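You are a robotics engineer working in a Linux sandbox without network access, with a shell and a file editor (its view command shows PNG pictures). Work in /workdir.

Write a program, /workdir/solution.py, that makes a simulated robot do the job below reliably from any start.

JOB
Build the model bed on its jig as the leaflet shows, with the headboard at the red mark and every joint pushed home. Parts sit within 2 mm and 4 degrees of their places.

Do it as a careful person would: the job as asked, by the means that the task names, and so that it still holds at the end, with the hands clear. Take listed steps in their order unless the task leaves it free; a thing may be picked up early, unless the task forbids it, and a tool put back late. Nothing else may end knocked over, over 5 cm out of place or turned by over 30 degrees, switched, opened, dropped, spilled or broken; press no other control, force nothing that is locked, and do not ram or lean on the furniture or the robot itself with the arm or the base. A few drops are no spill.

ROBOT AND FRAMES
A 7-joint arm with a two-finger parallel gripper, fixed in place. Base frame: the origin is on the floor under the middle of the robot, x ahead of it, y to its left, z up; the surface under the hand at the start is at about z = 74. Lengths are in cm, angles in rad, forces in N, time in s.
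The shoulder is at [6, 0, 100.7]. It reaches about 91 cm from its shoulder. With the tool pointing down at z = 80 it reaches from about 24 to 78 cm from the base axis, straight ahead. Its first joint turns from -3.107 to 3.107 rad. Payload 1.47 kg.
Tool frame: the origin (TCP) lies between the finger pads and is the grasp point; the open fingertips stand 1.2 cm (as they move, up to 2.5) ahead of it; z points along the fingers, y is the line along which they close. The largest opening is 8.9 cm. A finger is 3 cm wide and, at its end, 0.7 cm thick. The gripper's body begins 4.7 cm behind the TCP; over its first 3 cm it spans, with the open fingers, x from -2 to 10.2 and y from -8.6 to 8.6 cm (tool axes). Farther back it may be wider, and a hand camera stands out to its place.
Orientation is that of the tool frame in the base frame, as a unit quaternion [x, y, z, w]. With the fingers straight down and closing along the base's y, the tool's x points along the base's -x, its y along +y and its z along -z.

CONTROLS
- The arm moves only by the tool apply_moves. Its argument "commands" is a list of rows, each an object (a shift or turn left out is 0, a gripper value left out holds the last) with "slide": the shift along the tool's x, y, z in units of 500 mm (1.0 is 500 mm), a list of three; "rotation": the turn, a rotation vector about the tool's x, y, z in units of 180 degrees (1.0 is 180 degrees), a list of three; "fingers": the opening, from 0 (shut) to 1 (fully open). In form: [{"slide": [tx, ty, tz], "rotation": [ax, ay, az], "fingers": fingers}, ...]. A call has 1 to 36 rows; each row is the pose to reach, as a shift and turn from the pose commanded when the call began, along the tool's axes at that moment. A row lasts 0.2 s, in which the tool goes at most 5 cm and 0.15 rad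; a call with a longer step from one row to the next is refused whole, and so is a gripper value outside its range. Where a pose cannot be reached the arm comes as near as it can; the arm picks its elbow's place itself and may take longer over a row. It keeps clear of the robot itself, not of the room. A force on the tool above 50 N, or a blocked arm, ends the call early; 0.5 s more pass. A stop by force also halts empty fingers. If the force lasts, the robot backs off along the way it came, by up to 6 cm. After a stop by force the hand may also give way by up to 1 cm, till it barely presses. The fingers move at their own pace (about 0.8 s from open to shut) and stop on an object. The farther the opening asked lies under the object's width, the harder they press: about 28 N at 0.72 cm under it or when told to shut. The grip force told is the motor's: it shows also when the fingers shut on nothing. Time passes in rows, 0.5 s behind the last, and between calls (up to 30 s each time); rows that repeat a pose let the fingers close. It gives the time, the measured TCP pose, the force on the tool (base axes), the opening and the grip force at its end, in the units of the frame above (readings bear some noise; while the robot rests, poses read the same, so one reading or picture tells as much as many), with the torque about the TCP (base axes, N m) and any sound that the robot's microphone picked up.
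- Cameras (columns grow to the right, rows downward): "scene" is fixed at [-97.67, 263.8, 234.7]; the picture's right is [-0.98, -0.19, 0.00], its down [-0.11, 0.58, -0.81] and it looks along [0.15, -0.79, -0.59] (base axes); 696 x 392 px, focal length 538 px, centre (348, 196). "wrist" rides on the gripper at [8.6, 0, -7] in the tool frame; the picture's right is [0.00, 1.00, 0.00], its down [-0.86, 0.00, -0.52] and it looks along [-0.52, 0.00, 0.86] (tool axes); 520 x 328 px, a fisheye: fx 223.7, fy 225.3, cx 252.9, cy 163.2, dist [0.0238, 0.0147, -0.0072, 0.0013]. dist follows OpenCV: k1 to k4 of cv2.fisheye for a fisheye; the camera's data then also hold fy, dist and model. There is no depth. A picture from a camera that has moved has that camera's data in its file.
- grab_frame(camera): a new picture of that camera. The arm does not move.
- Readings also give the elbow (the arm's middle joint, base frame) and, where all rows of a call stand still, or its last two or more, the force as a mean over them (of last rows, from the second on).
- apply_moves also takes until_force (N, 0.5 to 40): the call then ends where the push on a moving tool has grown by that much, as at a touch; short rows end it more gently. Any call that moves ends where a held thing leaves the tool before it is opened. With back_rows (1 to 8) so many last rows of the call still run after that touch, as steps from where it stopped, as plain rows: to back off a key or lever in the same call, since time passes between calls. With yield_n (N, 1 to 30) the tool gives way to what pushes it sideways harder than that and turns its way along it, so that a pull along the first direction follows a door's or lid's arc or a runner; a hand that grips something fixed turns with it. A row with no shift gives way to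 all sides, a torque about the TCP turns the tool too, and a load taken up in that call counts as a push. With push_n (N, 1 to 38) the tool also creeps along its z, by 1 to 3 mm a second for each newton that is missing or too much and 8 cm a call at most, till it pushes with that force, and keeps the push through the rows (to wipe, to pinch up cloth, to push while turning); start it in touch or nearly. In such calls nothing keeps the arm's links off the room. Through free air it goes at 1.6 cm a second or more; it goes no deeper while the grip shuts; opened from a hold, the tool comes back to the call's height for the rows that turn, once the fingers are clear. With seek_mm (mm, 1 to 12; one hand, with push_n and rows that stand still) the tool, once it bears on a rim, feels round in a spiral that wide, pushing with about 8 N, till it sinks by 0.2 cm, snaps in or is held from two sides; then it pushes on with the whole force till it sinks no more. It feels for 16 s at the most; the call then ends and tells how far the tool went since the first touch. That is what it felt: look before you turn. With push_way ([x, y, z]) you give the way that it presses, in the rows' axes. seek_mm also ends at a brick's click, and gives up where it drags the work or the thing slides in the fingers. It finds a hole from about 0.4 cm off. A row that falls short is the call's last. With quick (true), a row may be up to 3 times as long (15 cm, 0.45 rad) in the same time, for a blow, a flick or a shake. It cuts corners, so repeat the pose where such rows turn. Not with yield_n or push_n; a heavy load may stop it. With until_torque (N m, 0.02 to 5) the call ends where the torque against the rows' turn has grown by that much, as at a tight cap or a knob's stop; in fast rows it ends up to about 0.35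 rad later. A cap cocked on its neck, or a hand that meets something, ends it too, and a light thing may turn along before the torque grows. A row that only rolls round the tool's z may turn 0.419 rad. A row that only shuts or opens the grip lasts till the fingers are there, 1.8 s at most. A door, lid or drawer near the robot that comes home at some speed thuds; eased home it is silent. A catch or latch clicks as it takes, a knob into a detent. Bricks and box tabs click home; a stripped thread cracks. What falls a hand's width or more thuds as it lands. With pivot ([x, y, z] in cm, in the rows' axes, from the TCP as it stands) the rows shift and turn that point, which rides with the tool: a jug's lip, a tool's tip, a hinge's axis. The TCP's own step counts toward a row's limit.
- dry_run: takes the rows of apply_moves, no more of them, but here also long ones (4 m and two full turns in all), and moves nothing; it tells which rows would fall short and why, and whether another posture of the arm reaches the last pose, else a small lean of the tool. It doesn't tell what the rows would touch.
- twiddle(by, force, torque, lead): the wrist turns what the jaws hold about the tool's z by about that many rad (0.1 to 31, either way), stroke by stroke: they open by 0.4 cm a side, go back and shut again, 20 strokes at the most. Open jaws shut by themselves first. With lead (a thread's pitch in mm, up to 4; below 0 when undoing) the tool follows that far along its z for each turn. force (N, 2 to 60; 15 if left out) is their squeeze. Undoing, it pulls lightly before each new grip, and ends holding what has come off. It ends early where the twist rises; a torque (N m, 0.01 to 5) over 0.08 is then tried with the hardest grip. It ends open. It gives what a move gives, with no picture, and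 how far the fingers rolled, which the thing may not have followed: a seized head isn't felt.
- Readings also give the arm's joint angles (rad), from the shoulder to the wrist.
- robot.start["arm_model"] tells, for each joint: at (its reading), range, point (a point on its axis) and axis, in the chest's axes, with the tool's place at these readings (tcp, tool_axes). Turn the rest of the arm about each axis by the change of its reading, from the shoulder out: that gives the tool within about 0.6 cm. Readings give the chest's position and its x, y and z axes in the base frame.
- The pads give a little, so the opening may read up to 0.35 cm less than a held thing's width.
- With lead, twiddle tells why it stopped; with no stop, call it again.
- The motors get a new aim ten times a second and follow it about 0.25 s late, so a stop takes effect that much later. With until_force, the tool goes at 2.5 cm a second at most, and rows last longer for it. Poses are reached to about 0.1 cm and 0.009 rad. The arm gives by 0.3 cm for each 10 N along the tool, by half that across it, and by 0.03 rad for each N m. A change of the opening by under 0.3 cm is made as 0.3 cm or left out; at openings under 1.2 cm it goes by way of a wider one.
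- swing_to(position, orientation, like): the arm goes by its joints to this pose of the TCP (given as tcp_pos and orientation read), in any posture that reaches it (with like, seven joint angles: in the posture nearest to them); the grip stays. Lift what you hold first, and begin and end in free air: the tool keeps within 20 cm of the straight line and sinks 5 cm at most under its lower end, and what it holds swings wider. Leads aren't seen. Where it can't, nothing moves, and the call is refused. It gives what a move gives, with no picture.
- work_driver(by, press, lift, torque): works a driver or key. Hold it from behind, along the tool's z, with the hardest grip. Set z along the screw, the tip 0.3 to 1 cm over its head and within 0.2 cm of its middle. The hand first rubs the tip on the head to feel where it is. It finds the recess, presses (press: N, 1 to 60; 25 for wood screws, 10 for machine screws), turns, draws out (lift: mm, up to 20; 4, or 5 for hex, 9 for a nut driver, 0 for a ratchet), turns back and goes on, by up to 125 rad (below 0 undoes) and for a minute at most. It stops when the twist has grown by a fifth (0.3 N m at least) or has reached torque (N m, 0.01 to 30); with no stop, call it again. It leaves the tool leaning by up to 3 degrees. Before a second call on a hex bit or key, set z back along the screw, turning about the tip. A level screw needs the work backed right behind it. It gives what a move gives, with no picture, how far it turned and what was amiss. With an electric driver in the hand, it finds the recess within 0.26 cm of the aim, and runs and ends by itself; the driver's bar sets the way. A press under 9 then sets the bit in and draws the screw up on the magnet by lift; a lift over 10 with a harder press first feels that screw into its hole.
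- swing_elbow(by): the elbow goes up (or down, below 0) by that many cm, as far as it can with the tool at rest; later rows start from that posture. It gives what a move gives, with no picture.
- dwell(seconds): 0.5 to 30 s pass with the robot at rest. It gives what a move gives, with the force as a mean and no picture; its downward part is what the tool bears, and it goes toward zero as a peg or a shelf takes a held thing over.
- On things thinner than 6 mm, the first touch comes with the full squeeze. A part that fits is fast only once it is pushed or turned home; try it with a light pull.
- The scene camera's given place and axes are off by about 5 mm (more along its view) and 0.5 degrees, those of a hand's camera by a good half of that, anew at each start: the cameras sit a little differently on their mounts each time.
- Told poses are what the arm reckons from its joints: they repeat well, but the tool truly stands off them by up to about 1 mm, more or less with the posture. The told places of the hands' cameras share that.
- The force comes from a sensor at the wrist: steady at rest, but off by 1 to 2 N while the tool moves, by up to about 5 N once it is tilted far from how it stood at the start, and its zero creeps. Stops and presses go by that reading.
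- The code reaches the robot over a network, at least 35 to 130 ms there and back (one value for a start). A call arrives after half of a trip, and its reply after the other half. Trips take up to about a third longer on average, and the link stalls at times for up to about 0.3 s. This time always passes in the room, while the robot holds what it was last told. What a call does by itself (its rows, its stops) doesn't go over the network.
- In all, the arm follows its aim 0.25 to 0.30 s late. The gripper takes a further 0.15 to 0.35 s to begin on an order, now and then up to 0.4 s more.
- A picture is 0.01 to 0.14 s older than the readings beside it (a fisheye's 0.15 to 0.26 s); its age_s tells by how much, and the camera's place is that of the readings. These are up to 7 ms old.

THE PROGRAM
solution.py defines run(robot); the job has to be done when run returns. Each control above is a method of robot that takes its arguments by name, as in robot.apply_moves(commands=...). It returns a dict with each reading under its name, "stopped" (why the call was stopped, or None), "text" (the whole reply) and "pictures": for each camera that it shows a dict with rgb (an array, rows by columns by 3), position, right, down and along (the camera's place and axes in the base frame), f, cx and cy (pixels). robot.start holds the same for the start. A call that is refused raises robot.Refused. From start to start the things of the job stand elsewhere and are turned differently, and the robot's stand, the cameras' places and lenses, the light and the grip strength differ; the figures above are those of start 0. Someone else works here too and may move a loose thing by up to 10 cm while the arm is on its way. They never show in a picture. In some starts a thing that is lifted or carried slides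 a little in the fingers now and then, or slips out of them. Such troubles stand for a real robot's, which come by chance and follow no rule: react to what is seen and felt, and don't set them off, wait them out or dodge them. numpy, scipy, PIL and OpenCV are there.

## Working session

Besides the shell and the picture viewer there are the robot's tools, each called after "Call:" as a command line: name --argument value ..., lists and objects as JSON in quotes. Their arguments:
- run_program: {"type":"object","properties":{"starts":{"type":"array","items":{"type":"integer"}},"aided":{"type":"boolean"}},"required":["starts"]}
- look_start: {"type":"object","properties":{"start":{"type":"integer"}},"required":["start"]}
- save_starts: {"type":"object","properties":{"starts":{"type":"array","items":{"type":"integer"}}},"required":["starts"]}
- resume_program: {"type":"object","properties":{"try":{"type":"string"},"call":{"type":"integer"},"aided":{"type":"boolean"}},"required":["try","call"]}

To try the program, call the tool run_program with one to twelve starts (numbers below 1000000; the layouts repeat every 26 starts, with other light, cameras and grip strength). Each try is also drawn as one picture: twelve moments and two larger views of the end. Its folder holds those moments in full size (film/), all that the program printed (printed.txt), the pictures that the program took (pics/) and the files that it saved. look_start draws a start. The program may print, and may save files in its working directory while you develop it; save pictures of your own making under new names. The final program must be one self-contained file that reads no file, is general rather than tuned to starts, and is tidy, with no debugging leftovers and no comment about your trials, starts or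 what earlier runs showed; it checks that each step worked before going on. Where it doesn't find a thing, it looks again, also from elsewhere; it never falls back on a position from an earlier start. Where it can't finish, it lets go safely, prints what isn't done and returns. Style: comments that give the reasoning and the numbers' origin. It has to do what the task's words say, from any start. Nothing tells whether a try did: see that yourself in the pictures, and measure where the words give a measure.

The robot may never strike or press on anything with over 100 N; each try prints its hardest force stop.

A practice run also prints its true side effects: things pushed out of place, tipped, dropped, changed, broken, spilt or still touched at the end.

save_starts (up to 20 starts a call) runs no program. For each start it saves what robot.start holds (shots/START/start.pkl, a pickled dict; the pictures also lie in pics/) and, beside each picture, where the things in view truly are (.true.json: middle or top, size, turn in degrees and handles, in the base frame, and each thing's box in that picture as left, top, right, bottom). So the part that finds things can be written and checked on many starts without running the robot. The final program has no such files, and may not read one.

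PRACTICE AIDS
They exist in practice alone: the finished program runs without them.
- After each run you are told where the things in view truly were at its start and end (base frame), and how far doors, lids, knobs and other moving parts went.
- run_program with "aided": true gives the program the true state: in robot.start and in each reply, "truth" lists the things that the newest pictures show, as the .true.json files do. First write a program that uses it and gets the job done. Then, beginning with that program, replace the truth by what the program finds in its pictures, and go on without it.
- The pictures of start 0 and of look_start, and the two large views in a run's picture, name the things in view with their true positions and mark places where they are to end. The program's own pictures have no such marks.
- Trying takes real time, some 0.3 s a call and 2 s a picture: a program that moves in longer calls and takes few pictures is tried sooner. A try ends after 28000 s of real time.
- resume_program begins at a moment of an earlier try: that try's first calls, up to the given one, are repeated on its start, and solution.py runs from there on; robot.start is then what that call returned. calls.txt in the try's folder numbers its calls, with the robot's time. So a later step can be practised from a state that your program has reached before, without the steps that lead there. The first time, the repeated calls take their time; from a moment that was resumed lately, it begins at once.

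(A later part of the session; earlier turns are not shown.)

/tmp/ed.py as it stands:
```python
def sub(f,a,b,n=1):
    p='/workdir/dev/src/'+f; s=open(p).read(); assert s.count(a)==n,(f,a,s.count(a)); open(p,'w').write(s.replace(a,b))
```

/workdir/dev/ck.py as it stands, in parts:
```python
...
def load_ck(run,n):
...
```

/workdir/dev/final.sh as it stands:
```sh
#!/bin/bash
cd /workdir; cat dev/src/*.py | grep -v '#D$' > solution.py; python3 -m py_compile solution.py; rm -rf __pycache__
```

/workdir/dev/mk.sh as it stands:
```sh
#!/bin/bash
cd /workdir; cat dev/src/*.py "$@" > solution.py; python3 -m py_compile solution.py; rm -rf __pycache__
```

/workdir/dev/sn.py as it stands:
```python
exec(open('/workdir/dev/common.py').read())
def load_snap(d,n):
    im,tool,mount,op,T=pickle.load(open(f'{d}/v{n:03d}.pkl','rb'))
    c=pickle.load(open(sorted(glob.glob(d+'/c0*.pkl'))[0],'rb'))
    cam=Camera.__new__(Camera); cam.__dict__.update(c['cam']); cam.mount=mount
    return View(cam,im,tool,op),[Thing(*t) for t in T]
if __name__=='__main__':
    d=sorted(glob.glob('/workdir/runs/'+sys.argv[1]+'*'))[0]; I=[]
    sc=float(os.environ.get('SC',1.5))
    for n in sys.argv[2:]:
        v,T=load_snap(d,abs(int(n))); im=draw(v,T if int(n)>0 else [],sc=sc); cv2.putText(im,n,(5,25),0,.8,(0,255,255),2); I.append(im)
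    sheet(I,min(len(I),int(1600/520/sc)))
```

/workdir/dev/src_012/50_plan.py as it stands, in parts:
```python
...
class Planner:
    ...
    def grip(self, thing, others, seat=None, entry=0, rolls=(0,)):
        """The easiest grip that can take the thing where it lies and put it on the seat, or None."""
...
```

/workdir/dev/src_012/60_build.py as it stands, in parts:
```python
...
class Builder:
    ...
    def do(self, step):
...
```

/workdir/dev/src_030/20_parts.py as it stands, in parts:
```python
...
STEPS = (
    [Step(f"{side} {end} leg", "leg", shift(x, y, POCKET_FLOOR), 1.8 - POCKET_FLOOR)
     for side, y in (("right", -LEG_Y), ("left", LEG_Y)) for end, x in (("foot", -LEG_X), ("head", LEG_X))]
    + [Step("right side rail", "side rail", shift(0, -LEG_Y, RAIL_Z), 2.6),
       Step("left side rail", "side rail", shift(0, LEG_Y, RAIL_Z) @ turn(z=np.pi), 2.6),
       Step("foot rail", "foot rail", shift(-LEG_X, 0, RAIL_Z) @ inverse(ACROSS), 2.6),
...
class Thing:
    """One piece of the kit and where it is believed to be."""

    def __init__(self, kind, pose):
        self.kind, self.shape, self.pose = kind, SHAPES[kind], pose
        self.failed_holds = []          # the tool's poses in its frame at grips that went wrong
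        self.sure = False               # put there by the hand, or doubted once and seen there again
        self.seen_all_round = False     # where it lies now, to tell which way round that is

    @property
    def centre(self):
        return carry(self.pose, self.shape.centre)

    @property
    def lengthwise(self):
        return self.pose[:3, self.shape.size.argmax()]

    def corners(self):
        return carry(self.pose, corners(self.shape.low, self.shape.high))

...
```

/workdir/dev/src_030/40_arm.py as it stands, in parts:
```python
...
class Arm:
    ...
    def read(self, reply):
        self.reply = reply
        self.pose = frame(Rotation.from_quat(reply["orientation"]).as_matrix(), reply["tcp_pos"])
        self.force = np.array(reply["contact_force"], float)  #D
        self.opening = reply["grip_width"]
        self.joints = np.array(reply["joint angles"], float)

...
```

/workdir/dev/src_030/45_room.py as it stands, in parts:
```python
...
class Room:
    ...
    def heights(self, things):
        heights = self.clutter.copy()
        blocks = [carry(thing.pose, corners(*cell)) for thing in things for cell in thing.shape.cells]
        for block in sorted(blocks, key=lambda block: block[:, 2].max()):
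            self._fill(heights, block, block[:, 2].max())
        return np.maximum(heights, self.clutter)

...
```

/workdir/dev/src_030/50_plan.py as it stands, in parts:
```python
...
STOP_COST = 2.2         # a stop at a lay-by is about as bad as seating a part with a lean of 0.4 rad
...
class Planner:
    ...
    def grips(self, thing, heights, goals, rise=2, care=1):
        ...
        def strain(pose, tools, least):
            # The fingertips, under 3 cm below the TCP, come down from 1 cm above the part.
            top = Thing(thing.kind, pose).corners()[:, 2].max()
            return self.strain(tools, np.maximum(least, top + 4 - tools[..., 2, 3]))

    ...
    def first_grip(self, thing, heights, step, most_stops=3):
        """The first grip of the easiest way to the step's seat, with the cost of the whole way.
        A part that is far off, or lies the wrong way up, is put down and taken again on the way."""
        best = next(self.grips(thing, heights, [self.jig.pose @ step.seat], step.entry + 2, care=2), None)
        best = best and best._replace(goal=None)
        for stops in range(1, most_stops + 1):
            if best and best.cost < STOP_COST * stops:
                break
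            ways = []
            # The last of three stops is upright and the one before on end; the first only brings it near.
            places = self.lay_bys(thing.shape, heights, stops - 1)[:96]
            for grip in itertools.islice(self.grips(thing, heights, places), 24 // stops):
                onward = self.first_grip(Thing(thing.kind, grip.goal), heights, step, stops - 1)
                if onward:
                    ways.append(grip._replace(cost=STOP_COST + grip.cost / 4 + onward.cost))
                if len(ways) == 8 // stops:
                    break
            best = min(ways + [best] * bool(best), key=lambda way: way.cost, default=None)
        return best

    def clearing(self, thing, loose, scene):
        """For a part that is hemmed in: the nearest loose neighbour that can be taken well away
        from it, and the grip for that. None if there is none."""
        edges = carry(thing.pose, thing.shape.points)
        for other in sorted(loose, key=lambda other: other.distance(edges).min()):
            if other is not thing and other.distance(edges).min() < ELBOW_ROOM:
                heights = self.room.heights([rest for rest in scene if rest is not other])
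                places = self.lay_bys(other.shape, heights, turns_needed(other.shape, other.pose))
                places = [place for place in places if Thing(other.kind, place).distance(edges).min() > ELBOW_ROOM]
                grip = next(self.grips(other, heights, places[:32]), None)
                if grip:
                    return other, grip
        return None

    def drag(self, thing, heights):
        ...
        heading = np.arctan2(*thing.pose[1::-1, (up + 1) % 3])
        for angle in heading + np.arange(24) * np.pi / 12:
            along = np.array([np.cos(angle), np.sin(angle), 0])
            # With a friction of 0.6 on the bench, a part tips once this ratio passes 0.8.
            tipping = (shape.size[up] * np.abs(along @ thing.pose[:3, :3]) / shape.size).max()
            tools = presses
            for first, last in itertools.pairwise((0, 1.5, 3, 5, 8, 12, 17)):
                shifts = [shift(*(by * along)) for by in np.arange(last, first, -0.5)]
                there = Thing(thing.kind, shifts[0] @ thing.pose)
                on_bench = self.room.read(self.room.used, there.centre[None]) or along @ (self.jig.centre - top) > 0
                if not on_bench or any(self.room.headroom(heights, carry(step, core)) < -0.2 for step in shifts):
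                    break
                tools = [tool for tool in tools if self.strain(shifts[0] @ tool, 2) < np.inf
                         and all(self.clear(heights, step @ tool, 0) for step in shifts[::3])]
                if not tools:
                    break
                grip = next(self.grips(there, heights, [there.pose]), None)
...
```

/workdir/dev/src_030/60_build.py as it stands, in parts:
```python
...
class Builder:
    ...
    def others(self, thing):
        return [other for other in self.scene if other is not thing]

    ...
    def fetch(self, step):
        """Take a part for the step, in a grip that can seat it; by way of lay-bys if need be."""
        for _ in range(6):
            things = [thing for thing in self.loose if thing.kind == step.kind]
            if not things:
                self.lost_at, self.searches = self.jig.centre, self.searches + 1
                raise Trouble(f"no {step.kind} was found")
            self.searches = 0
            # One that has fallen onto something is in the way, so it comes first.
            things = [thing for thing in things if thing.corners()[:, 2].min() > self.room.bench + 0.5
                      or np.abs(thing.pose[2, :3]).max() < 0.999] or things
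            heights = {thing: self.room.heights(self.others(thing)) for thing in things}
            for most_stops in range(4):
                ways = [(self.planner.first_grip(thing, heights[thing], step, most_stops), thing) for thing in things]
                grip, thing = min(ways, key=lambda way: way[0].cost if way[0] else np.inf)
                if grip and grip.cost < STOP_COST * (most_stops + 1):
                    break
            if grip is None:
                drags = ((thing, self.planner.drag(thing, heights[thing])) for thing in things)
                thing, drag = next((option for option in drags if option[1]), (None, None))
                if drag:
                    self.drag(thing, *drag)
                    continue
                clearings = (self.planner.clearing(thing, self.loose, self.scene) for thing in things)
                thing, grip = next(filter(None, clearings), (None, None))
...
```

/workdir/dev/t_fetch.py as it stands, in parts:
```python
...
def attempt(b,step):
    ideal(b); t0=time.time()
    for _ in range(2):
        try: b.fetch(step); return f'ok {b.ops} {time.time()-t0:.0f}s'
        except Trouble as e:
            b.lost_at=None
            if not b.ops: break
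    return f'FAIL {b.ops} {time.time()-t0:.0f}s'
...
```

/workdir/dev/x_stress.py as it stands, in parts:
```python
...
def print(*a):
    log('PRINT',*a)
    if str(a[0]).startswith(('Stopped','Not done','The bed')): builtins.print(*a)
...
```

```bash
cd /workdir; python3 - <<'E'
exec(open('/tmp/ed.py').read())
sub('20_parts.py','''    @property
    def centre(self):''','''    def at(self, pose):
        """The same piece elsewhere, for planning ahead."""
        other = Thing(self.kind, pose)
        other.failed_holds = self.failed_holds
        return other

    @property
    def centre(self):''')
sub('50_plan.py','self.first_grip(Thing(thing.kind, grip.goal), heights','self.first_grip(thing.at(grip.goal), heights')
sub('50_plan.py','there = Thing(thing.kind, shifts[0] @ thing.pose)','there = thing.at(shifts[0] @ thing.pose)')
sub('50_plan.py','top = Thing(thing.kind, pose).corners()','top = thing.at(pose).corners()')
sub('50_plan.py','if Thing(other.kind, place).distance','if other.at(place).distance')
sub('60_build.py','''        for _ in range(6):
            things =''','''        for moves in range(6):
            things =''')
sub('60_build.py','''                if grip and grip.cost < STOP_COST * (most_stops + 1):
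''','''                # No way needs more than three stops, so after that many the shortest will do.
                if grip and (grip.cost < STOP_COST * (most_stops + 1) or moves >= 3):
''')
E
cat > /tmp/a.py <<'E'
exec(open('/workdir/dev/t_fetch.py').read().split("if __name__")[0])
b=load_ck('030_start58',339); t=[t for t in b.loose if t.kind=='dark plank'][0]
g=b.planner.first_grip(t,b.room.heights(b.others(t)),STEPS[17]); t.failed_holds.append(g.hold); print(attempt(b,STEPS[17]))
E
python3 /tmp/a.py; for s in 71 52 68 58; do grep -B7 "TROUBLE the grip missed" runs/030_start$s/log.txt | grep -E "pick|hand|\[v|touched" | cut -c1-200; done; grep -B6 -A5 "No swing" runs/030_start56/log.txt | cut -c1-170; grep -B3 -A6 "SWING" runs/030_start56/log.txt | cut -c1-170 | head -30
```

```text
ok ['dark 0.00'] 2s
   [v44 call 198]
   [v45 call 200]
 pick slat cost 0.3 tilt 0.00 roll -0.00 moved [0.03  0.061 0.002] stopped in row 6: the force on the tool changed by as much a w 2.59 0.0 [-0.016 -0.025  0.326]
   [v51 call 216]
  touched
 pick slat cost 0.3 tilt 0.00 roll -0.00 moved [-0.097 -0.028 -0.001] None w 0.0 19.2 [ 0.019 -0.056  0.285]
   [v1 call 39]
 pick leg cost 0.4 tilt 0.15 roll 0.00 moved [-0.045 -0.036 -0.001] None w 0.0 22.4 [ 0.139 -0.007  0.047]
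   [v25 call 125]
   [v26 call 127]
 pick side rail cost 1.0 tilt 0.01 roll 0.00 moved [ 0.002 -0.012  0.003] stopped in row 9: the force on the tool changed by as much a w 1.85 0.0 [0.019 0.05  0.51 ]
   [v85 call 339]
   [v86 call 341]
 pick dark plank cost 1.0 tilt 0.00 roll -0.00 moved [-0.015  0.048  0.002] stopped in row 7: the force on the tool changed by as much a w 2.18 0.1 [0.029 0.145 0.349]
survey [53.827 22.535 73.869 -0.001  0.     1.571] [ 8.25   0.023 -6.48 ]
right foot leg 43.0
   <checkpoint step call 37>
  SWING [52.65 10.7  95.22] [37.324 41.96  85.723] [-0.248  0.047  0.482  2.037 -0.03   1.061  1.653]
  see leg True ev 123/154 35/42
   [v1 call 41]
 pick leg cost 0.1 tilt 0.00 roll -0.00 moved [-0.012  0.127  0.007] None w 3.19 27.5 [-0.044  0.097  0.022]
  free [-0.022  0.014  0.01 ] gain 2.3 True
   [v2 call 45]
  hand [-0.043 -0.045 -0.009 -0.     0.001 -0.001] work [ 0.006 -0.084  0.036] ev 73/110 21/30
--
  free [ 0.081 -0.061 -0.018] gain -1.4 True
   [v27 call 139]
  hand [ 0.01   0.12  -0.001 -0.003 -0.     0.   ] work [-0.052 -0.052  0.043] ev 21/26 13/22
  SWING [40.71 14.09 78.66] [35.715 31.929 81.137] [ 1.206  0.443 -0.541  2.194 -0.372  1.103  2.529]
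  free [ 0.036 -0.088  0.007] gain -0.1 True
   [v28 call 145]
  hand [-0.007 -0.02  -0.001 -0.003 -0.     0.001] work [ 0.    -0.03   0.073] ev 21/26 14/22
  lower stopped in row 5:  [-0.012  0.002  0.036 -0.    -0.005 -0.003] [-1.6 -1.5  1.2]
  SWING [35.75 31.9  85.6 ] [35.771 22.518 83.962] [-0.335  0.412  0.695  2.313 -2.077 -0.52   0.909]
  see side rail True ev 187/225 41/44
   [v29 call 153]
 pick side rail cost 0.2 tilt 0.00 roll -0.00 moved [ 0.015 -0.02  -0.001] None w 1.2 27.9 [ 0.047  0.025 -0.036]
  free [ 0.008 -0.038  0.   ] gain 2.0 True
   [v30 call 157]
  hand [-0.03   0.078 -0.022  0.003 -0.     0.006] work [ 0.066 -0.038 -0.015] ev 74/95 18/23
--
   [v83 call 322]
  hand [ 0.017  0.018  0.003  0.     0.001 -0.   ] work [-0.082 -0.03   0.089] ev 68/74 5/10
  lower stopped in row 4:  [-0.019  0.029 -0.086 -0.001  0.002 -0.   ] [-0.5  1.1 -0.2]
```

```bash
cd /workdir; sed -n '/v44 call/,/v58 call/p' runs/030_start71/log.txt | grep -v -E "measure|^   \[v" | cut -c1-170; SC=1 python3 dev/sn.py 030_start71 45 51 57; cp dev/a.png dev/b.png;  SC=1 python3 dev/sn.py 030_start68 26 -26 32; python3 -c "
import cv2,numpy as np
cv2.imwrite('dev/a.png',np.vstack([cv2.imread('dev/b.png'),cv2.imread('dev/a.png')]))"; sed -n '196,224p' runs/030_start71/calls.txt | cut -c1-120 | sed -n '5,12p;21,29p'
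```

```text
slat 3 337.9
   <checkpoint step call 198>
  see slat True ev 107/114 9/10
 pick slat cost 0.3 tilt 0.00 roll -0.00 moved [0.03  0.061 0.002] stopped in row 6: the force on the tool changed by as much a w 2.59 0.0 [-0.016 -0.025  0.326]
 TROUBLE the grip missed
slat 3 347.8
   <checkpoint step call 204>
 find again [ 56.208 -21.077  74.255] []
slat 3 361.8
   <checkpoint step call 214>
  see slat True ev 106/114 13/16
  touched
 pick slat cost 0.3 tilt 0.00 roll -0.00 moved [-0.097 -0.028 -0.001] None w 0.0 19.2 [ 0.019 -0.056  0.285]
 TROUBLE the grip missed
slat 3 374.1
   <checkpoint step call 222>
  SWING [ 47.21 -14.41  88.68] [ 42.394 -22.784  88.681] [ 0.391 -0.211 -0.763  2.564 -0.183  0.443 -0.075]
  DOUBT slat [ 54.265 -24.497  74.236] ev 54/596 3/48 24.473807094260046
  FOUND flat slat 73.8 True [ 52.782 -30.732  74.253] [0.003 0.054 0.999] ev 637/712 42/55 True
 find again [ 54.265 -24.497  74.236] []
slat 3 393.7
   <checkpoint step call 234>
  see slat True ev 104/114 13/16
 pick slat cost 0.3 tilt 0.05 roll -0.05 moved [-0.055 -0.016 -0.   ] None w 1.63 23.7 [-0.022 -0.024  0.046]
  free [ 0.005 -0.021 -0.009] gain 2.6 True
200 342.2 s grab_frame
201 343.4 s apply_moves
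202 345.4 s apply_moves
203 346.2 s apply_moves
204 347.8 s apply_moves
205 351.5 s apply_moves
206 351.6 s grab_frame
207 354.0 s apply_moves
216 366.1 s grab_frame
217 367.1 s apply_moves
218 369.1 s apply_moves
219 370.1 s apply_moves
220 371.3 s apply_moves
221 372.5 s apply_moves
222 374.1 s apply_moves
223 377.9 s apply_moves
224 378.0 s grab_frame
```

View /workdir/dev/a.png

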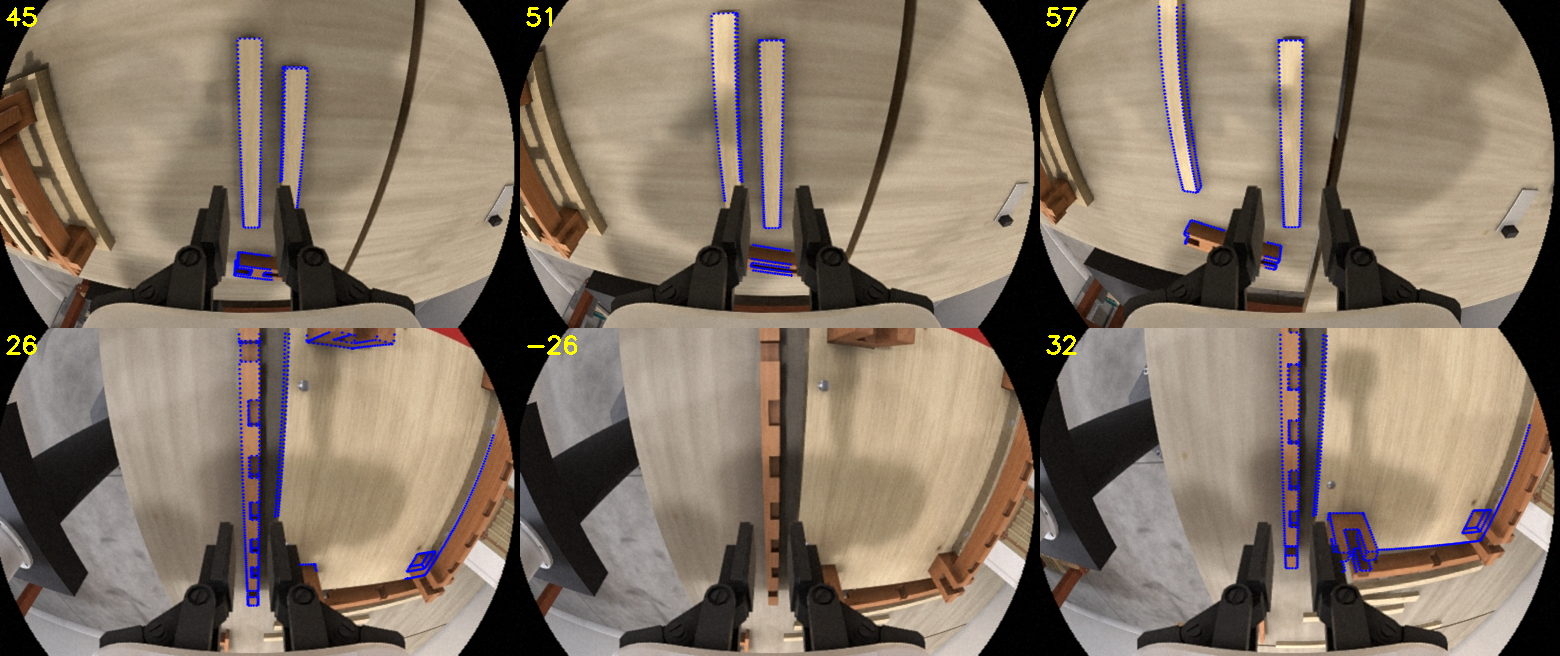

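```bash
cd /workdir; dev/final.sh; python3 dev/lint.py; dev/mk.sh dev/dbg.py; rm -rf dev/src_031; cp -r dev/src dev/src_031; sync
```

```text
unused top {'run'}
unused def run
unused attrs set()
```

Call:
run_program --starts '[58,79,80,83,85,88,91,92,93,95,96,97]'

```text
start 58: the program ran to its end; ended at 740 s after 423 calls; force stops 0; side effects: none; picture: runs/031_start58/film.png
truly, at the start (base frame, cm): model leg middle [38.4, 44.6, 76.8], turned 7.0 degrees; model leg middle [32.5, 51.6, 76.8], turned -131.0 degrees; model leg middle [41.9, -2.4, 76.8], turned 167.0 degrees; model leg middle [33.3, -0.4, 76.8], turned -148.0 degrees; long side rail middle [31.2, 24.8, 75.3], turned -86.0 degrees; long side rail middle [38.1, 22.1, 75.3], turned -85.0 degrees; foot rail middle [55.4, 3.6, 75.3], turned 4.0 degrees; notched head rail middle [56.0, 41.1, 75.3], turned 172.0 degrees; centre beam middle [58.1, -1.6, 74.7], turned 1.0 degrees; model slat middle [55.0, -5.8, 74.5], turned -7.0 degrees; model slat middle [55.6, -10.6, 74.5], turned 179.0 degrees; model slat middle [35.1, -17.0, 74.5], turned -89.0 degrees; model slat middle [74.5, -14.1, 74.5], turned 42.0 degrees; model slat middle [58.9, 66.4, 74.5], turned -4.0 degrees; forked post middle [37.7, 56.0, 75.0], turned 0.0 degrees; forked post middle [40.5, -16.6, 75.0], turned 5.0 degrees
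truly, at the end (base frame, cm): model leg middle [45.3, 34.0, 77.8], turned -90.0 degrees; model leg middle [62.3, 34.0, 77.8], turned -180.0 degrees; model leg middle [62.3, 11.0, 77.8], turned 180.0 degrees; model leg middle [45.3, 11.0, 77.8], turned 180.0 degrees; long side rail middle [45.4, 22.5, 79.3], turned -90.0 degrees; long side rail middle [62.3, 22.5, 79.3], turned 90.0 degrees; foot rail middle [53.9, 11.0, 79.3], turned 0.0 degrees; notched head rail middle [53.9, 34.0, 79.3], turned -180.0 degrees; centre beam middle [53.9, 22.5, 79.3], turned 90.0 degrees; model slat middle [53.9, 14.9, 80.5], turned 0.0 degrees; model slat middle [53.9, 18.7, 80.5], turned 180.0 degrees; model slat middle [53.9, 22.5, 80.5], turned 0.0 degrees; model slat middle [53.9, 26.3, 80.5], turned 0.0 degrees; model slat middle [53.9, 30.1, 80.5], turned 0.0 degrees; forked post middle [48.4, 34.0, 83.8], turned -90.0 degrees; forked post middle [59.4, 34.0, 83.8], turned 90.0 degrees
The bed is built.

start 79: the program ran to its end; ended at 750 s after 425 calls; force stops 0; side effects: none; picture: runs/031_start79/film.png
truly, at the start (base frame, cm): model leg middle [40.3, 42.3, 76.8], turned 160.0 degrees; model leg middle [36.4, 56.6, 76.8], turned -178.0 degrees; model leg middle [37.5, -3.2, 76.8], turned 68.0 degrees; model leg middle [36.3, -15.1, 76.8], turned 165.0 degrees; long side rail middle [38.5, 17.5, 75.3], turned 92.0 degrees; long side rail middle [43.8, 19.6, 75.3], turned -86.0 degrees; foot rail middle [56.1, -0.8, 75.3], turned -6.0 degrees; notched head rail middle [70.1, 36.6, 75.3], turned -4.0 degrees; centre beam middle [57.5, -5.2, 74.7], turned -1.0 degrees; model slat middle [62.8, -10.0, 74.5], turned 3.0 degrees;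 model slat middle [59.3, -15.1, 74.5], turned -4.0 degrees; model slat middle [56.4, -22.6, 74.5], turned -1.0 degrees; model slat middle [57.9, -27.6, 74.5], turned -180.0 degrees; model slat middle [66.0, 60.5, 74.5], turned 4.0 degrees; forked post middle [42.8, 52.6, 75.0], turned -8.0 degrees; forked post middle [44.0, -17.2, 75.0], turned -10.0 degrees
truly, at the end (base frame, cm): model leg middle [67.3, 6.0, 77.8], turned 90.0 degrees; model leg middle [67.3, 29.1, 77.8], turned 90.0 degrees; model leg middle [50.3, 6.0, 77.8], turned 0.0 degrees; model leg middle [50.3, 29.0, 77.8], turned -180.0 degrees; long side rail middle [67.3, 17.5, 79.3], turned 90.0 degrees; long side rail middle [50.3, 17.5, 79.3], turned -90.0 degrees; foot rail middle [58.9, 6.0, 79.3], turned 0.0 degrees; notched head rail middle [58.8, 29.0, 79.3], turned -180.0 degrees; centre beam middle [58.9, 17.5, 79.3], turned 90.0 degrees; model slat middle [58.9, 9.9, 80.5], turned 0.0 degrees; model slat middle [58.9, 13.7, 80.5], turned 0.0 degrees; model slat middle [58.9, 17.5, 80.5], turned 0.0 degrees; model slat middle [58.8, 21.3, 80.5], turned -180.0 degrees; model slat middle [58.8, 25.1, 80.5], turned 0.0 degrees; forked post middle [53.3, 29.0, 83.8], turned -90.0 degrees; forked post middle [64.3, 29.1, 83.8], turned -90.0 degrees
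right foot leg: a part is not where it was
slat 5: the grip missed
The bed is built.

start 80: the program ran to its end; ended at 729 s after 416 calls; force stops 0; side effects: none; picture: runs/031_start80/film.png
truly, at the start (base frame, cm): model leg middle [44.2, 35.5, 76.8], turned -72.0 degrees; model leg middle [40.6, 42.5, 76.8], turned -61.0 degrees; model leg middle [42.6, -19.9, 76.8], turned -158.0 degrees; model leg middle [47.2, -8.7, 76.8], turned 154.0 degrees; long side rail middle [41.2, 9.7, 75.3], turned -97.0 degrees; long side rail middle [48.8, 21.8, 75.3], turned 91.0 degrees; foot rail middle [62.8, -6.6, 75.3], turned -3.0 degrees; notched head rail middle [65.3, 31.4, 75.3], turned -179.0 degrees; centre beam middle [65.3, -10.6, 74.7], turned 3.0 degrees; model slat middle [67.0, -14.5, 74.5], turned -1.0 degrees; model slat middle [73.4, -20.2, 74.5], turned -5.0 degrees; model slat middle [66.3, -25.3, 74.5], turned -1.0 degrees; model slat middle [67.5, -29.9, 74.5], turned 6.0 degrees; model slat middle [70.1, 55.9, 74.5], turned 2.0 degrees; forked post middle [48.6, 46.6, 75.0], turned 14.0 degrees; forked post middle [50.3, -20.0, 75.0], turned -18.0 degrees
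truly, at the end (base frame, cm): model leg middle [55.3, 1.0, 77.8], turned -90.0 degrees; model leg middle [72.3, 24.1, 77.8], turned -90.0 degrees; model leg middle [55.3, 24.1, 77.8], turned -90.0 degrees; model leg middle [72.3, 1.0, 77.8], turned -180.0 degrees; long side rail middle [55.4, 12.5, 79.3], turned -90.0 degrees; long side rail middle [72.4, 12.6, 79.3], turned 90.0 degrees; foot rail middle [63.9, 1.1, 79.3], turned 0.0 degrees; notched head rail middle [63.9, 24.1, 79.3], turned -180.0 degrees; centre beam middle [63.9, 12.6, 79.3], turned 90.0 degrees; model slat middle [63.9, 4.9, 80.5], turned 0.0 degrees; model slat middle [63.9, 16.4, 80.5], turned 0.0 degrees; model slat middle [63.9, 8.8, 80.5], turned 0.0 degrees; model slat middle [63.9, 12.6, 80.5], turned 0.0 degrees; model slat middle [63.9, 20.2, 80.5], turned 0.0 degrees; forked post middle [69.4, 24.1, 83.8], turned -90.0 degrees; forked post middle [58.4, 24.1, 83.8], turned -90.0 degrees
The bed is built.

start 83: the program ran to its end; ended at 693 s after 419 calls; force stops 0; side effects: none; picture: runs/031_start83/film.png
truly, at the start (base frame, cm): model leg middle [52.3, 29.1, 76.8], turned -99.0 degrees; model leg middle [46.3, 36.9, 76.8], turned 98.0 degrees; model leg middle [52.6, -16.1, 76.8], turned -115.0 degrees; model leg middle [46.1, -10.0, 76.8], turned 45.0 degrees; long side rail middle [46.5, 10.2, 75.3], turned -90.0 degrees; long side rail middle [53.6, 5.8, 75.3], turned -92.0 degrees; foot rail middle [70.1, -9.9, 75.3], turned 2.0 degrees; notched head rail middle [68.0, 26.2, 75.3], turned -179.0 degrees; centre beam middle [68.6, -14.7, 74.7], turned 4.0 degrees; model slat middle [75.9, -20.0, 74.5], turned 5.0 degrees; model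 slat middle [67.9, -24.2, 74.5], turned 2.0 degrees; model slat middle [79.3, -32.6, 74.5], turned -90.0 degrees; model slat middle [64.1, -35.0, 74.5], turned 2.0 degrees; model slat middle [71.8, 51.1, 74.5], turned 9.0 degrees; forked post middle [50.0, 47.0, 75.0], turned -3.0 degrees; forked post middle [52.3, -25.3, 75.0], turned 34.0 degrees
truly, at the end (base frame, cm): model leg middle [60.3, 19.1, 77.8], turned -90.0 degrees; model leg middle [60.3, -3.9, 77.8], turned 90.0 degrees; model leg middle [77.3, -3.9, 77.8], turned -90.0 degrees; model leg middle [77.3, 19.1, 77.8], turned 90.0 degrees; long side rail middle [77.3, 7.6, 79.3], turned 90.0 degrees; long side rail middle [60.3, 7.6, 79.3], turned -90.0 degrees; foot rail middle [68.8, -3.9, 79.3], turned 0.0 degrees; notched head rail middle [68.8, 19.1, 79.3], turned -180.0 degrees; centre beam middle [68.8, 7.6, 79.3], turned 90.0 degrees; model slat middle [68.8, 7.6, 80.5], turned 0.0 degrees; model slat middle [68.9, 0.0, 80.5], turned 0.0 degrees; model slat middle [68.8, 15.1, 80.5], turned 0.0 degrees; model slat middle [68.8, 3.8, 80.5], turned 0.0 degrees; model slat middle [68.9, 11.4, 80.5], turned 0.0 degrees; forked post middle [74.3, 19.1, 83.8], turned -90.0 degrees; forked post middle [63.3, 19.1, 83.8], turned 90.0 degrees
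The bed is built.

start 85: the program ran to its end; ended at 758 s after 447 calls; force stops 0; side effects: none; picture: runs/031_start85/film.png
truly, at the start (base frame, cm): model leg middle [43.8, 37.7, 76.8], turned 74.0 degrees; model leg middle [42.2, 54.9, 76.8], turned 128.0 degrees; model leg middle [42.9, -20.3, 76.8], turned -153.0 degrees; model leg middle [44.0, -9.6, 76.8], turned 81.0 degrees; long side rail middle [43.8, 9.3, 75.3], turned 79.0 degrees; long side rail middle [50.6, 9.6, 75.3], turned -92.0 degrees; foot rail middle [75.6, -6.4, 75.3], turned 6.0 degrees; notched head rail middle [62.6, 32.4, 75.3], turned -179.0 degrees; centre beam middle [61.6, -11.0, 74.7], turned 2.0 degrees; model slat middle [65.5, -16.0, 74.5], turned 1.0 degrees; model slat middle [64.5, -20.1, 74.5], turned -1.0 degrees; model slat middle [61.8, -24.2, 74.5], turned 5.0 degrees; model slat middle [65.0, -30.0, 74.5], turned -12.0 degrees; model slat middle [67.9, 56.2, 74.5], turned -4.0 degrees; forked post middle [48.3, 49.6, 75.0], turned 1.0 degrees; forked post middle [49.2, -25.6, 75.0], turned -7.0 degrees
truly, at the end (base frame, cm): model leg middle [55.3, 1.0, 77.8], turned 0.0 degrees; model leg middle [72.3, 24.0, 77.8], turned 90.0 degrees; model leg middle [55.3, 24.0, 77.8], turned -90.0 degrees; model leg middle [72.3, 1.1, 77.8], turned 90.0 degrees; long side rail middle [72.3, 12.5, 79.3], turned 90.0 degrees; long side rail middle [55.3, 12.5, 79.3], turned -90.0 degrees; foot rail middle [63.8, 1.0, 79.3], turned 0.0 degrees; notched head rail middle [63.8, 24.0, 79.3], turned -180.0 degrees; centre beam middle [63.8, 12.5, 79.3], turned 90.0 degrees; model slat middle [63.8, 4.9, 80.5], turned 0.0 degrees; model slat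 middle [63.8, 8.7, 80.5], turned 0.0 degrees; model slat middle [63.8, 12.5, 80.5], turned 0.0 degrees; model slat middle [63.8, 16.3, 80.5], turned 0.0 degrees; model slat middle [63.8, 20.1, 80.5], turned 0.0 degrees; forked post middle [58.3, 24.0, 83.8], turned -90.0 degrees; forked post middle [69.3, 24.1, 83.8], turned 90.0 degrees
slat 1: the grip missed
slat 5: it does not sit right
slat 5: the part has to be put in again
The bed is built.

start 88: the program ran to its end; ended at 875 s after 505 calls; force stops 0; side effects: none; picture: runs/031_start88/film.png
truly, at the start (base frame, cm): model leg middle [36.7, 44.6, 76.8], turned 121.0 degrees; model leg middle [32.9, 60.0, 76.8], turned -117.0 degrees; model leg middle [30.6, -6.1, 76.8], turned 98.0 degrees; model leg middle [30.5, -11.3, 76.8], turned -99.0 degrees; long side rail middle [33.1, 17.1, 75.3], turned 93.0 degrees; long side rail middle [40.0, 11.8, 75.3], turned -90.0 degrees; foot rail middle [61.2, -1.9, 75.3], turned -3.0 degrees; notched head rail middle [48.2, 36.0, 75.3], turned 179.0 degrees; centre beam middle [46.2, -6.2, 74.7], turned 0.0 degrees; model slat middle [57.4, -10.8, 74.5], turned -5.0 degrees; model slat middle [56.6, -15.5, 74.5], turned -2.0 degrees; model slat middle [55.4, -19.4, 74.5], turned 0.0 degrees; model slat middle [50.4, -27.7, 74.5], turned 42.0 degrees; model slat middle [54.8, 60.0, 74.5], turned 0.0 degrees; forked post middle [41.0, 56.4, 75.0], turned 3.0 degrees; forked post middle [37.5, -14.6, 75.0], turned 4.0 degrees
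truly, at the end (base frame, cm): model leg middle [62.3, 29.1, 77.8], turned 90.0 degrees; model leg middle [62.3, 6.1, 77.8], turned -180.0 degrees; model leg middle [45.3, 6.1, 77.8], turned -180.0 degrees; model leg middle [45.3, 29.0, 77.8], turned -90.0 degrees; long side rail middle [62.3, 17.6, 79.3], turned 90.0 degrees; long side rail middle [45.3, 17.5, 79.3], turned -90.0 degrees; foot rail middle [53.9, 6.1, 79.3], turned 0.0 degrees; notched head rail middle [53.8, 29.1, 79.3], turned -180.0 degrees; centre beam middle [53.9, 17.6, 79.3], turned 90.0 degrees; model slat middle [53.8, 10.0, 80.5], turned 0.0 degrees; model slat middle [53.8, 13.8, 80.5], turned 0.0 degrees; model slat middle [53.8, 21.4, 80.5], turned 0.0 degrees; model slat middle [53.8, 17.5, 80.5], turned 0.0 degrees; model slat middle [53.8, 25.2, 80.5], turned 0.0 degrees; forked post middle [59.3, 29.1, 83.8], turned -90.0 degrees; forked post middle [48.3, 29.1, 83.8], turned -90.0 degrees
right head leg: the grip missed
slat 3: a part slipped out of the fingers
right post: the part has slid in the fingers
right post: a part slipped out of the fingers
The bed is built.

start 91: the program ran to its end; ended at 1049 s after 520 calls; force stops 0; side effects: none; picture: runs/031_start91/film.png
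truly, at the start (base frame, cm): model leg middle [37.1, 46.3, 76.8], turned 148.0 degrees; model leg middle [38.6, 33.0, 76.8], turned 159.0 degrees; model leg middle [44.1, -14.1, 76.8], turned 0.0 degrees; model leg middle [37.9, -23.6, 76.8], turned 14.0 degrees; long side rail middle [37.2, 12.1, 75.3], turned 82.0 degrees; long side rail middle [43.9, 16.0, 75.3], turned -90.0 degrees; foot rail middle [57.4, -5.8, 75.3], turned -4.0 degrees; notched head rail middle [58.6, 30.8, 75.3], turned -179.0 degrees; centre beam middle [59.5, -10.3, 74.7], turned 2.0 degrees; model slat middle [62.5, -14.4, 74.5], turned -2.0 degrees; model slat middle [61.2, -19.0, 74.5], turned -3.0 degrees; model slat middle [59.6, -23.0, 74.5], turned 1.0 degrees; model slat middle [60.5, -27.8, 74.5], turned 1.0 degrees; model slat middle [56.5, 56.7, 74.5], turned 2.0 degrees; forked post middle [43.1, 50.7, 75.0], turned -6.0 degrees; forked post middle [43.0, -23.9, 75.0], turned 0.0 degrees
truly, at the end (base frame, cm): model leg middle [67.3, 1.0, 77.8], turned 90.0 degrees; model leg middle [50.3, 1.0, 77.8], turned 90.0 degrees; model leg middle [67.3, 24.0, 77.8], turned 0.0 degrees; model leg middle [50.3, 24.0, 77.8], turned 90.0 degrees; long side rail middle [67.3, 12.5, 79.3], turned 90.0 degrees; long side rail middle [50.3, 12.5, 79.3], turned -90.0 degrees; foot rail middle [58.9, 1.0, 79.3], turned 0.0 degrees; notched head rail middle [58.8, 24.0, 79.3], turned -180.0 degrees; centre beam middle [58.8, 12.5, 79.3], turned -90.0 degrees; model slat middle [58.8, 4.9, 80.5], turned 0.0 degrees; model slat middle [58.9, 8.7, 80.5], turned 0.0 degrees; model slat middle [58.8, 12.5, 80.5], turned 0.0 degrees; model slat middle [58.9, 16.3, 80.5], turned 0.0 degrees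; model slat middle [58.8, 20.1, 80.5], turned 0.0 degrees; forked post middle [53.3, 24.0, 83.8], turned -90.0 degrees; forked post middle [64.3, 24.0, 83.8], turned 90.0 degrees
centre beam: a part slipped out of the fingers
centre beam: it does not sit right
centre beam: the part has to be put in again
cap: the part does not go in
The bed is built.

start 92: the program ran to its end; ended at 693 s after 410 calls; force stops 0; side effects: none; picture: runs/031_start92/film.png
truly, at the start (base frame, cm): model leg middle [42.3, 37.7, 76.8], turned 60.0 degrees; model leg middle [36.3, 33.3, 76.8], turned 118.0 degrees; model leg middle [38.2, -14.1, 76.8], turned 84.0 degrees; model leg middle [35.8, -8.4, 76.8], turned -154.0 degrees; long side rail middle [36.9, 13.2, 75.3], turned 93.0 degrees; long side rail middle [41.4, 4.6, 75.3], turned -94.0 degrees; foot rail middle [55.7, -7.0, 75.3], turned -1.0 degrees; notched head rail middle [59.6, 30.6, 75.3], turned 176.0 degrees; centre beam middle [59.2, -10.4, 74.7], turned 0.0 degrees; model slat middle [58.3, -15.8, 74.5], turned -1.0 degrees; model slat middle [61.1, -19.1, 74.5], turned 0.0 degrees; model slat middle [56.7, -23.7, 74.5], turned 8.0 degrees; model slat middle [60.1, -30.1, 74.5], turned 178.0 degrees; model slat middle [57.4, 56.4, 74.5], turned -5.0 degrees; forked post middle [41.9, 50.2, 75.0], turned 12.0 degrees; forked post middle [38.9, -26.0, 75.0], turned -21.0 degrees
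truly, at the end (base frame, cm): model leg middle [67.3, 1.0, 77.8], turned 0.0 degrees; model leg middle [67.3, 24.0, 77.8], turned 90.0 degrees; model leg middle [50.3, 24.0, 77.8], turned 90.0 degrees; model leg middle [50.3, 1.0, 77.8], turned -90.0 degrees; long side rail middle [67.4, 12.6, 79.3], turned 90.0 degrees; long side rail middle [50.3, 12.6, 79.3], turned -90.0 degrees; foot rail middle [58.9, 1.0, 79.3], turned 0.0 degrees; notched head rail middle [58.9, 24.1, 79.3], turned 180.0 degrees; centre beam middle [58.9, 12.6, 79.3], turned 90.0 degrees; model slat middle [58.9, 12.6, 80.5], turned 0.0 degrees; model slat middle [58.9, 16.4, 80.5], turned 0.0 degrees; model slat middle [58.9, 8.8, 80.5], turned 0.0 degrees; model slat middle [58.9, 5.0, 80.5], turned 180.0 degrees; model slat middle [58.8, 20.2, 80.5], turned 0.0 degrees; forked post middle [64.4, 24.1, 83.8], turned -90.0 degrees; forked post middle [53.4, 24.1, 83.8], turned -90.0 degrees
slat 5: the grip missed
The bed is built.

start 93: the program ran to its end; ended at 755 s after 438 calls; force stops 0; side effects: none; picture: runs/031_start93/film.png
truly, at the start (base frame, cm): model leg middle [45.7, 32.3, 76.8], turned 45.0 degrees; model leg middle [38.7, 33.4, 76.8], turned -128.0 degrees; model leg middle [32.9, -26.3, 76.8], turned -21.0 degrees; model leg middle [34.6, -14.7, 76.8], turned -82.0 degrees; long side rail middle [34.7, 4.4, 75.3], turned 90.0 degrees; long side rail middle [38.3, 5.9, 75.3], turned -91.0 degrees; foot rail middle [54.6, -11.1, 75.3], turned 0.0 degrees; notched head rail middle [52.4, 27.2, 75.3], turned 178.0 degrees; centre beam middle [54.2, -15.4, 74.7], turned 0.0 degrees; model slat middle [61.0, -21.5, 74.5], turned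 0.0 degrees; model slat middle [56.1, -25.9, 74.5], turned 0.0 degrees; model slat middle [60.3, -30.0, 74.5], turned 4.0 degrees; model slat middle [58.5, -35.3, 74.5], turned 9.0 degrees; model slat middle [54.5, 50.9, 74.5], turned -2.0 degrees; forked post middle [38.7, 47.3, 75.0], turned -8.0 degrees; forked post middle [40.1, -29.1, 75.0], turned 16.0 degrees
truly, at the end (base frame, cm): model leg middle [62.3, 19.0, 77.8], turned 90.0 degrees; model leg middle [62.3, -4.0, 77.8], turned 180.0 degrees; model leg middle [45.3, -4.0, 77.8], turned 0.0 degrees; model leg middle [45.3, 19.1, 77.8], turned -90.0 degrees; long side rail middle [62.3, 7.5, 79.3], turned 90.0 degrees; long side rail middle [45.3, 7.6, 79.3], turned -90.0 degrees; foot rail middle [53.9, -4.0, 79.3], turned 0.0 degrees; notched head rail middle [53.8, 19.1, 79.3], turned -180.0 degrees; centre beam middle [53.9, 7.6, 79.3], turned 90.0 degrees; model slat middle [53.9, -0.1, 80.5], turned 0.0 degrees; model slat middle [53.9, 3.7, 80.5], turned 0.0 degrees; model slat middle [53.9, 7.5, 80.5], turned 0.0 degrees; model slat middle [53.9, 11.4, 80.5], turned 0.0 degrees; model slat middle [53.8, 15.2, 80.5], turned 0.0 degrees; forked post middle [48.4, 19.0, 83.8], turned -90.0 degrees; forked post middle [59.4, 19.0, 83.8], turned 90.0 degrees
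left post: the part has slid in the fingers
plank 2: the part has slid in the fingers
The bed is built.

start 95: the program ran to its end; ended at 740 s after 409 calls; force stops 0; side effects: none; picture: runs/031_start95/film.png
truly, at the start (base frame, cm): model leg middle [41.2, 36.5, 76.8], turned -57.0 degrees; model leg middle [36.9, 44.5, 76.8], turned -97.0 degrees; model leg middle [46.6, -2.2, 76.8], turned 6.0 degrees; model leg middle [42.3, -9.1, 76.8], turned -156.0 degrees; long side rail middle [37.1, 9.9, 75.3], turned 85.0 degrees; long side rail middle [43.9, 18.4, 75.3], turned -85.0 degrees; foot rail middle [47.2, -24.9, 75.3], turned 88.0 degrees; notched head rail middle [58.1, 37.3, 75.3], turned -180.0 degrees; centre beam middle [64.9, -3.3, 74.7], turned 0.0 degrees; model slat middle [60.8, -10.3, 74.5], turned -7.0 degrees; model slat middle [60.7, -15.3, 74.5], turned -2.0 degrees; model slat middle [60.9, -19.0, 74.5], turned -1.0 degrees; model slat middle [70.3, -23.2, 74.5], turned 3.0 degrees; model slat middle [56.4, 60.2, 74.5], turned 3.0 degrees; forked post middle [39.1, 56.3, 75.0], turned 25.0 degrees; forked post middle [39.2, -19.5, 75.0], turned -16.0 degrees
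truly, at the end (base frame, cm): model leg middle [67.3, 29.0, 77.8], turned -90.0 degrees; model leg middle [50.3, 6.0, 77.8], turned -180.0 degrees; model leg middle [67.3, 6.1, 77.8], turned 0.0 degrees; model leg middle [50.3, 29.0, 77.8], turned -180.0 degrees; long side rail middle [67.3, 17.5, 79.3], turned 90.0 degrees; long side rail middle [50.3, 17.5, 79.3], turned -90.0 degrees; foot rail middle [58.8, 6.0, 79.3], turned 0.0 degrees; notched head rail middle [58.7, 29.0, 79.3], turned -180.0 degrees; centre beam middle [58.8, 17.5, 79.3], turned 90.0 degrees; model slat middle [58.9, 9.9, 80.5], turned 0.0 degrees; model slat middle [58.8, 13.7, 80.5], turned 0.0 degrees; model slat middle [58.8, 17.5, 80.5], turned 0.0 degrees; model slat middle [58.8, 21.3, 80.5], turned 0.0 degrees; model slat middle [58.8, 25.1, 80.5], turned 0.0 degrees; forked post middle [64.2, 29.0, 83.8], turned -90.0 degrees; forked post middle [53.3, 29.0, 83.8], turned -90.0 degrees
right foot leg: the grip missed
The bed is built.

start 96: the program ran to its end; ended at 711 s after 417 calls; force stops 0; side effects: none; picture: runs/031_start96/film.png
truly, at the start (base frame, cm): model leg middle [42.4, 32.7, 76.8], turned -178.0 degrees; model leg middle [35.8, 46.7, 76.8], turned -27.0 degrees; model leg middle [35.7, -8.5, 76.8], turned 100.0 degrees; model leg middle [37.6, -18.3, 76.8], turned -175.0 degrees; long side rail middle [36.0, 17.0, 75.3], turned 90.0 degrees; long side rail middle [42.8, 10.2, 75.3], turned -96.0 degrees; foot rail middle [60.6, -1.2, 75.3], turned 4.0 degrees; notched head rail middle [60.9, 35.2, 75.3], turned 180.0 degrees; centre beam middle [59.8, -5.7, 74.7], turned 4.0 degrees; model slat middle [62.6, -11.2,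 74.5], turned 2.0 degrees; model slat middle [59.2, -15.8, 74.5], turned -3.0 degrees; model slat middle [60.4, -19.4, 74.5], turned 0.0 degrees; model slat middle [59.5, -23.2, 74.5], turned -179.0 degrees; model slat middle [61.0, 60.0, 74.5], turned -174.0 degrees; forked post middle [43.5, 49.7, 75.0], turned 7.0 degrees; forked post middle [45.1, -14.9, 75.0], turned 30.0 degrees
truly, at the end (base frame, cm): model leg middle [50.3, 29.0, 77.8], turned -180.0 degrees; model leg middle [67.3, 6.1, 77.8], turned -90.0 degrees; model leg middle [67.3, 29.0, 77.8], turned 90.0 degrees; model leg middle [50.3, 6.0, 77.8], turned 180.0 degrees; long side rail middle [67.3, 17.5, 79.3], turned 90.0 degrees; long side rail middle [50.3, 17.5, 79.3], turned -90.0 degrees; foot rail middle [58.8, 6.1, 79.3], turned 0.0 degrees; notched head rail middle [58.8, 29.0, 79.3], turned 180.0 degrees; centre beam middle [58.8, 17.6, 79.3], turned 90.0 degrees; model slat middle [58.8, 10.0, 80.5], turned 0.0 degrees; model slat middle [58.8, 17.5, 80.5], turned 0.0 degrees; model slat middle [58.8, 21.3, 80.5], turned 0.0 degrees; model slat middle [58.8, 13.7, 80.5], turned 180.0 degrees; model slat middle [58.8, 25.2, 80.5], turned 180.0 degrees; forked post middle [64.4, 29.1, 83.8], turned -90.0 degrees; forked post middle [53.4, 29.1, 83.8], turned 90.0 degrees
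left foot leg: a part is not where it was
No swing: the robot refused a move: it found no way there; nothing moved
The bed is built.

start 97: the program ran to its end; ended at 1003 s after 368 calls; force stops 0; side effects: bed side2 on the floor; picture: runs/031_start97/film.png
truly, at the start (base frame, cm): model leg middle [34.8, 38.0, 76.8], turned 141.0 degrees; model leg middle [59.4, 29.5, 76.8], turned 8.0 degrees; model leg middle [32.6, -26.8, 76.8], turned -127.0 degrees; model leg middle [32.9, -16.5, 76.8], turned -127.0 degrees; long side rail middle [32.2, 13.5, 75.3], turned 89.0 degrees; long side rail middle [36.9, 3.6, 75.3], turned -85.0 degrees; foot rail middle [57.3, -5.8, 75.3], turned 2.0 degrees; notched head rail middle [51.5, 33.7, 75.3], turned 0.0 degrees; centre beam middle [53.7, -10.6, 74.7], turned 1.0 degrees; model slat middle [55.9, -15.5, 74.5], turned 6.0 degrees; model slat middle [56.2, -21.0, 74.5], turned -1.0 degrees; model slat middle [54.3, -24.4, 74.5], turned 1.0 degrees; model slat middle [68.7, -28.9, 74.5], turned 180.0 degrees; model slat middle [53.4, 55.8, 74.5], turned -170.0 degrees; forked post middle [34.9, 49.0, 75.0], turned 8.0 degrees; forked post middle [39.8, -24.4, 75.0], turned -14.0 degrees
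truly, at the end (base frame, cm): model leg middle [62.3, 24.1, 77.8], turned 90.0 degrees; model leg middle [45.3, 24.1, 77.8], turned -90.0 degrees; model leg middle [45.3, 1.0, 77.8], turned -90.0 degrees; model leg middle [62.3, 1.0, 77.8], turned -90.0 degrees; long side rail middle [62.3, 12.5, 79.3], turned 90.0 degrees; long side rail middle [29.1, -16.3, 0.6], turned 31.0 degrees; foot rail middle [57.3, -5.8, 75.3], turned 2.0 degrees; notched head rail middle [51.5, 33.7, 75.3], turned 0.0 degrees; centre beam middle [53.7, -10.6, 74.7], turned 1.0 degrees; model slat middle [55.7, -15.6, 74.5], turned 6.0 degrees; model slat middle [56.2, -21.0, 74.5], turned -1.0 degrees; model slat middle [54.3, -24.4, 74.5], turned 1.0 degrees; model slat middle [68.7, -28.9, 74.5], turned 180.0 degrees; model slat middle [53.4, 55.8, 74.5], turned -170.0 degrees; forked post middle [34.9, 49.0, 75.0], turned 8.0 degrees; forked post middle [39.8, -24.4, 75.0], turned -14.0 degrees
left side rail: a part slipped out of the fingers
left side rail: a part is not where it was
left side rail: a part is not where it was
left side rail: no side rail was found
left side rail: no side rail was found
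left side rail: no side rail was found
Stopped: left side rail was given up
Not done: left side rail, foot rail, head rail, centre beam, slat 1, slat 2, slat 3, slat 4, slat 5, right post, left post, plank 1, plank 2, plank 3, cap
```

```bash
cd /workdir; sync; n=$(grep -n "^left side rail" runs/031_start97/log.txt | head -1 | cut -d: -f1); sed -n "$n,$((n+85))p" runs/031_start97/log.txt | grep -v -E "PRINT|measure|  edge|checkpoint" | cut -c1-175 | awk '/^   \[v/{printf "%s ", $1; next}{print}'
```

```text
left side rail 198.2
  see side rail True ev 195/227 38/42
[v21  pick side rail cost 0.4 tilt 0.00 roll -0.00 moved [-0.015 -0.015 -0.001] None w 1.2 22.9 [-0.027 -0.042  0.03 ]
  free [ 0.002 -0.048 -0.003] gain 4.7 True
[v22   hand [-0.046  0.003 -0.018  0.001 -0.001  0.007] work [-0.006 -0.047  0.06 ] ev 81/100 12/20
 TROUBLE a part slipped out of the fingers
left side rail 210.8
[v23 [v24 [v25 [v26 [v27   FOUND flat side rail 73.7 False [40.845  5.989 74.315] [-0. -1.  0.] ev 856/1155 174/232 True
[v28 [v29 [v30 [v31 [v32  find again [43.061 10.017 83.666] []
left side rail 252.8
  SWING [50.15 11.68 88.96] [41.202 -5.747 83.635] [ 0.754 -0.11  -0.494  2.494 -0.215  0.456  0.312]
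  see side rail True ev 158/192 34/41
[v33  pick side rail cost 8.5 tilt 0.90 roll 0.00 moved [-0.056  0.023 -0.   ] None w 2.6 23.7 [-0.056 -0.073  0.036]
  free [-0.005  0.015 -0.011] gain 3.3 True
[v34   hand [-0.031 -0.048  0.003  0.001 -0.003  0.   ] work [-0.066  0.126 -0.024] ev 109/133 13/21
  free [ 0.102 -0.037 -0.01 ] gain 0.1 True
[v35   hand [ 0.022  0.023  0.005  0.    -0.     0.   ] work [-0.149 -0.081 -0.02 ] ev 125/134 17/21
  lower stopped in row 5:  [ 0.082  0.008 -0.016  0.003  0.001  0.001] [ 0.4 -0.1  1.9]
  see side rail True ev 37/123 14/32
[v36  TROUBLE a part is not where it was
left side rail 291.0
[v37 [v38 [v39 [v40 [v41   DOUBT slat [ 55.901 -15.685  74.213] ev 125/415 19/47 24.614627988852245
  DOUBT post [35.035 48.849 74.706] ev 18/136 23/31 61.23125825089864
  DOUBT side rail [ 43.909 -15.593  87.81 ] ev 118/688 18/96 8.610793669849544
  FOUND flat side rail 74.7 False [ 57.481 -15.772  75.306] [ 0.  1. -0.] ev 564/754 147/210 True
  KEPT slat
  DOUBT post [35.035 48.849 74.706] ev 18/136 23/31 61.23125825089864
 find again [ 43.909 -15.593  87.81 ] ['post']
[v42 [v43 [v44 [v45 
```

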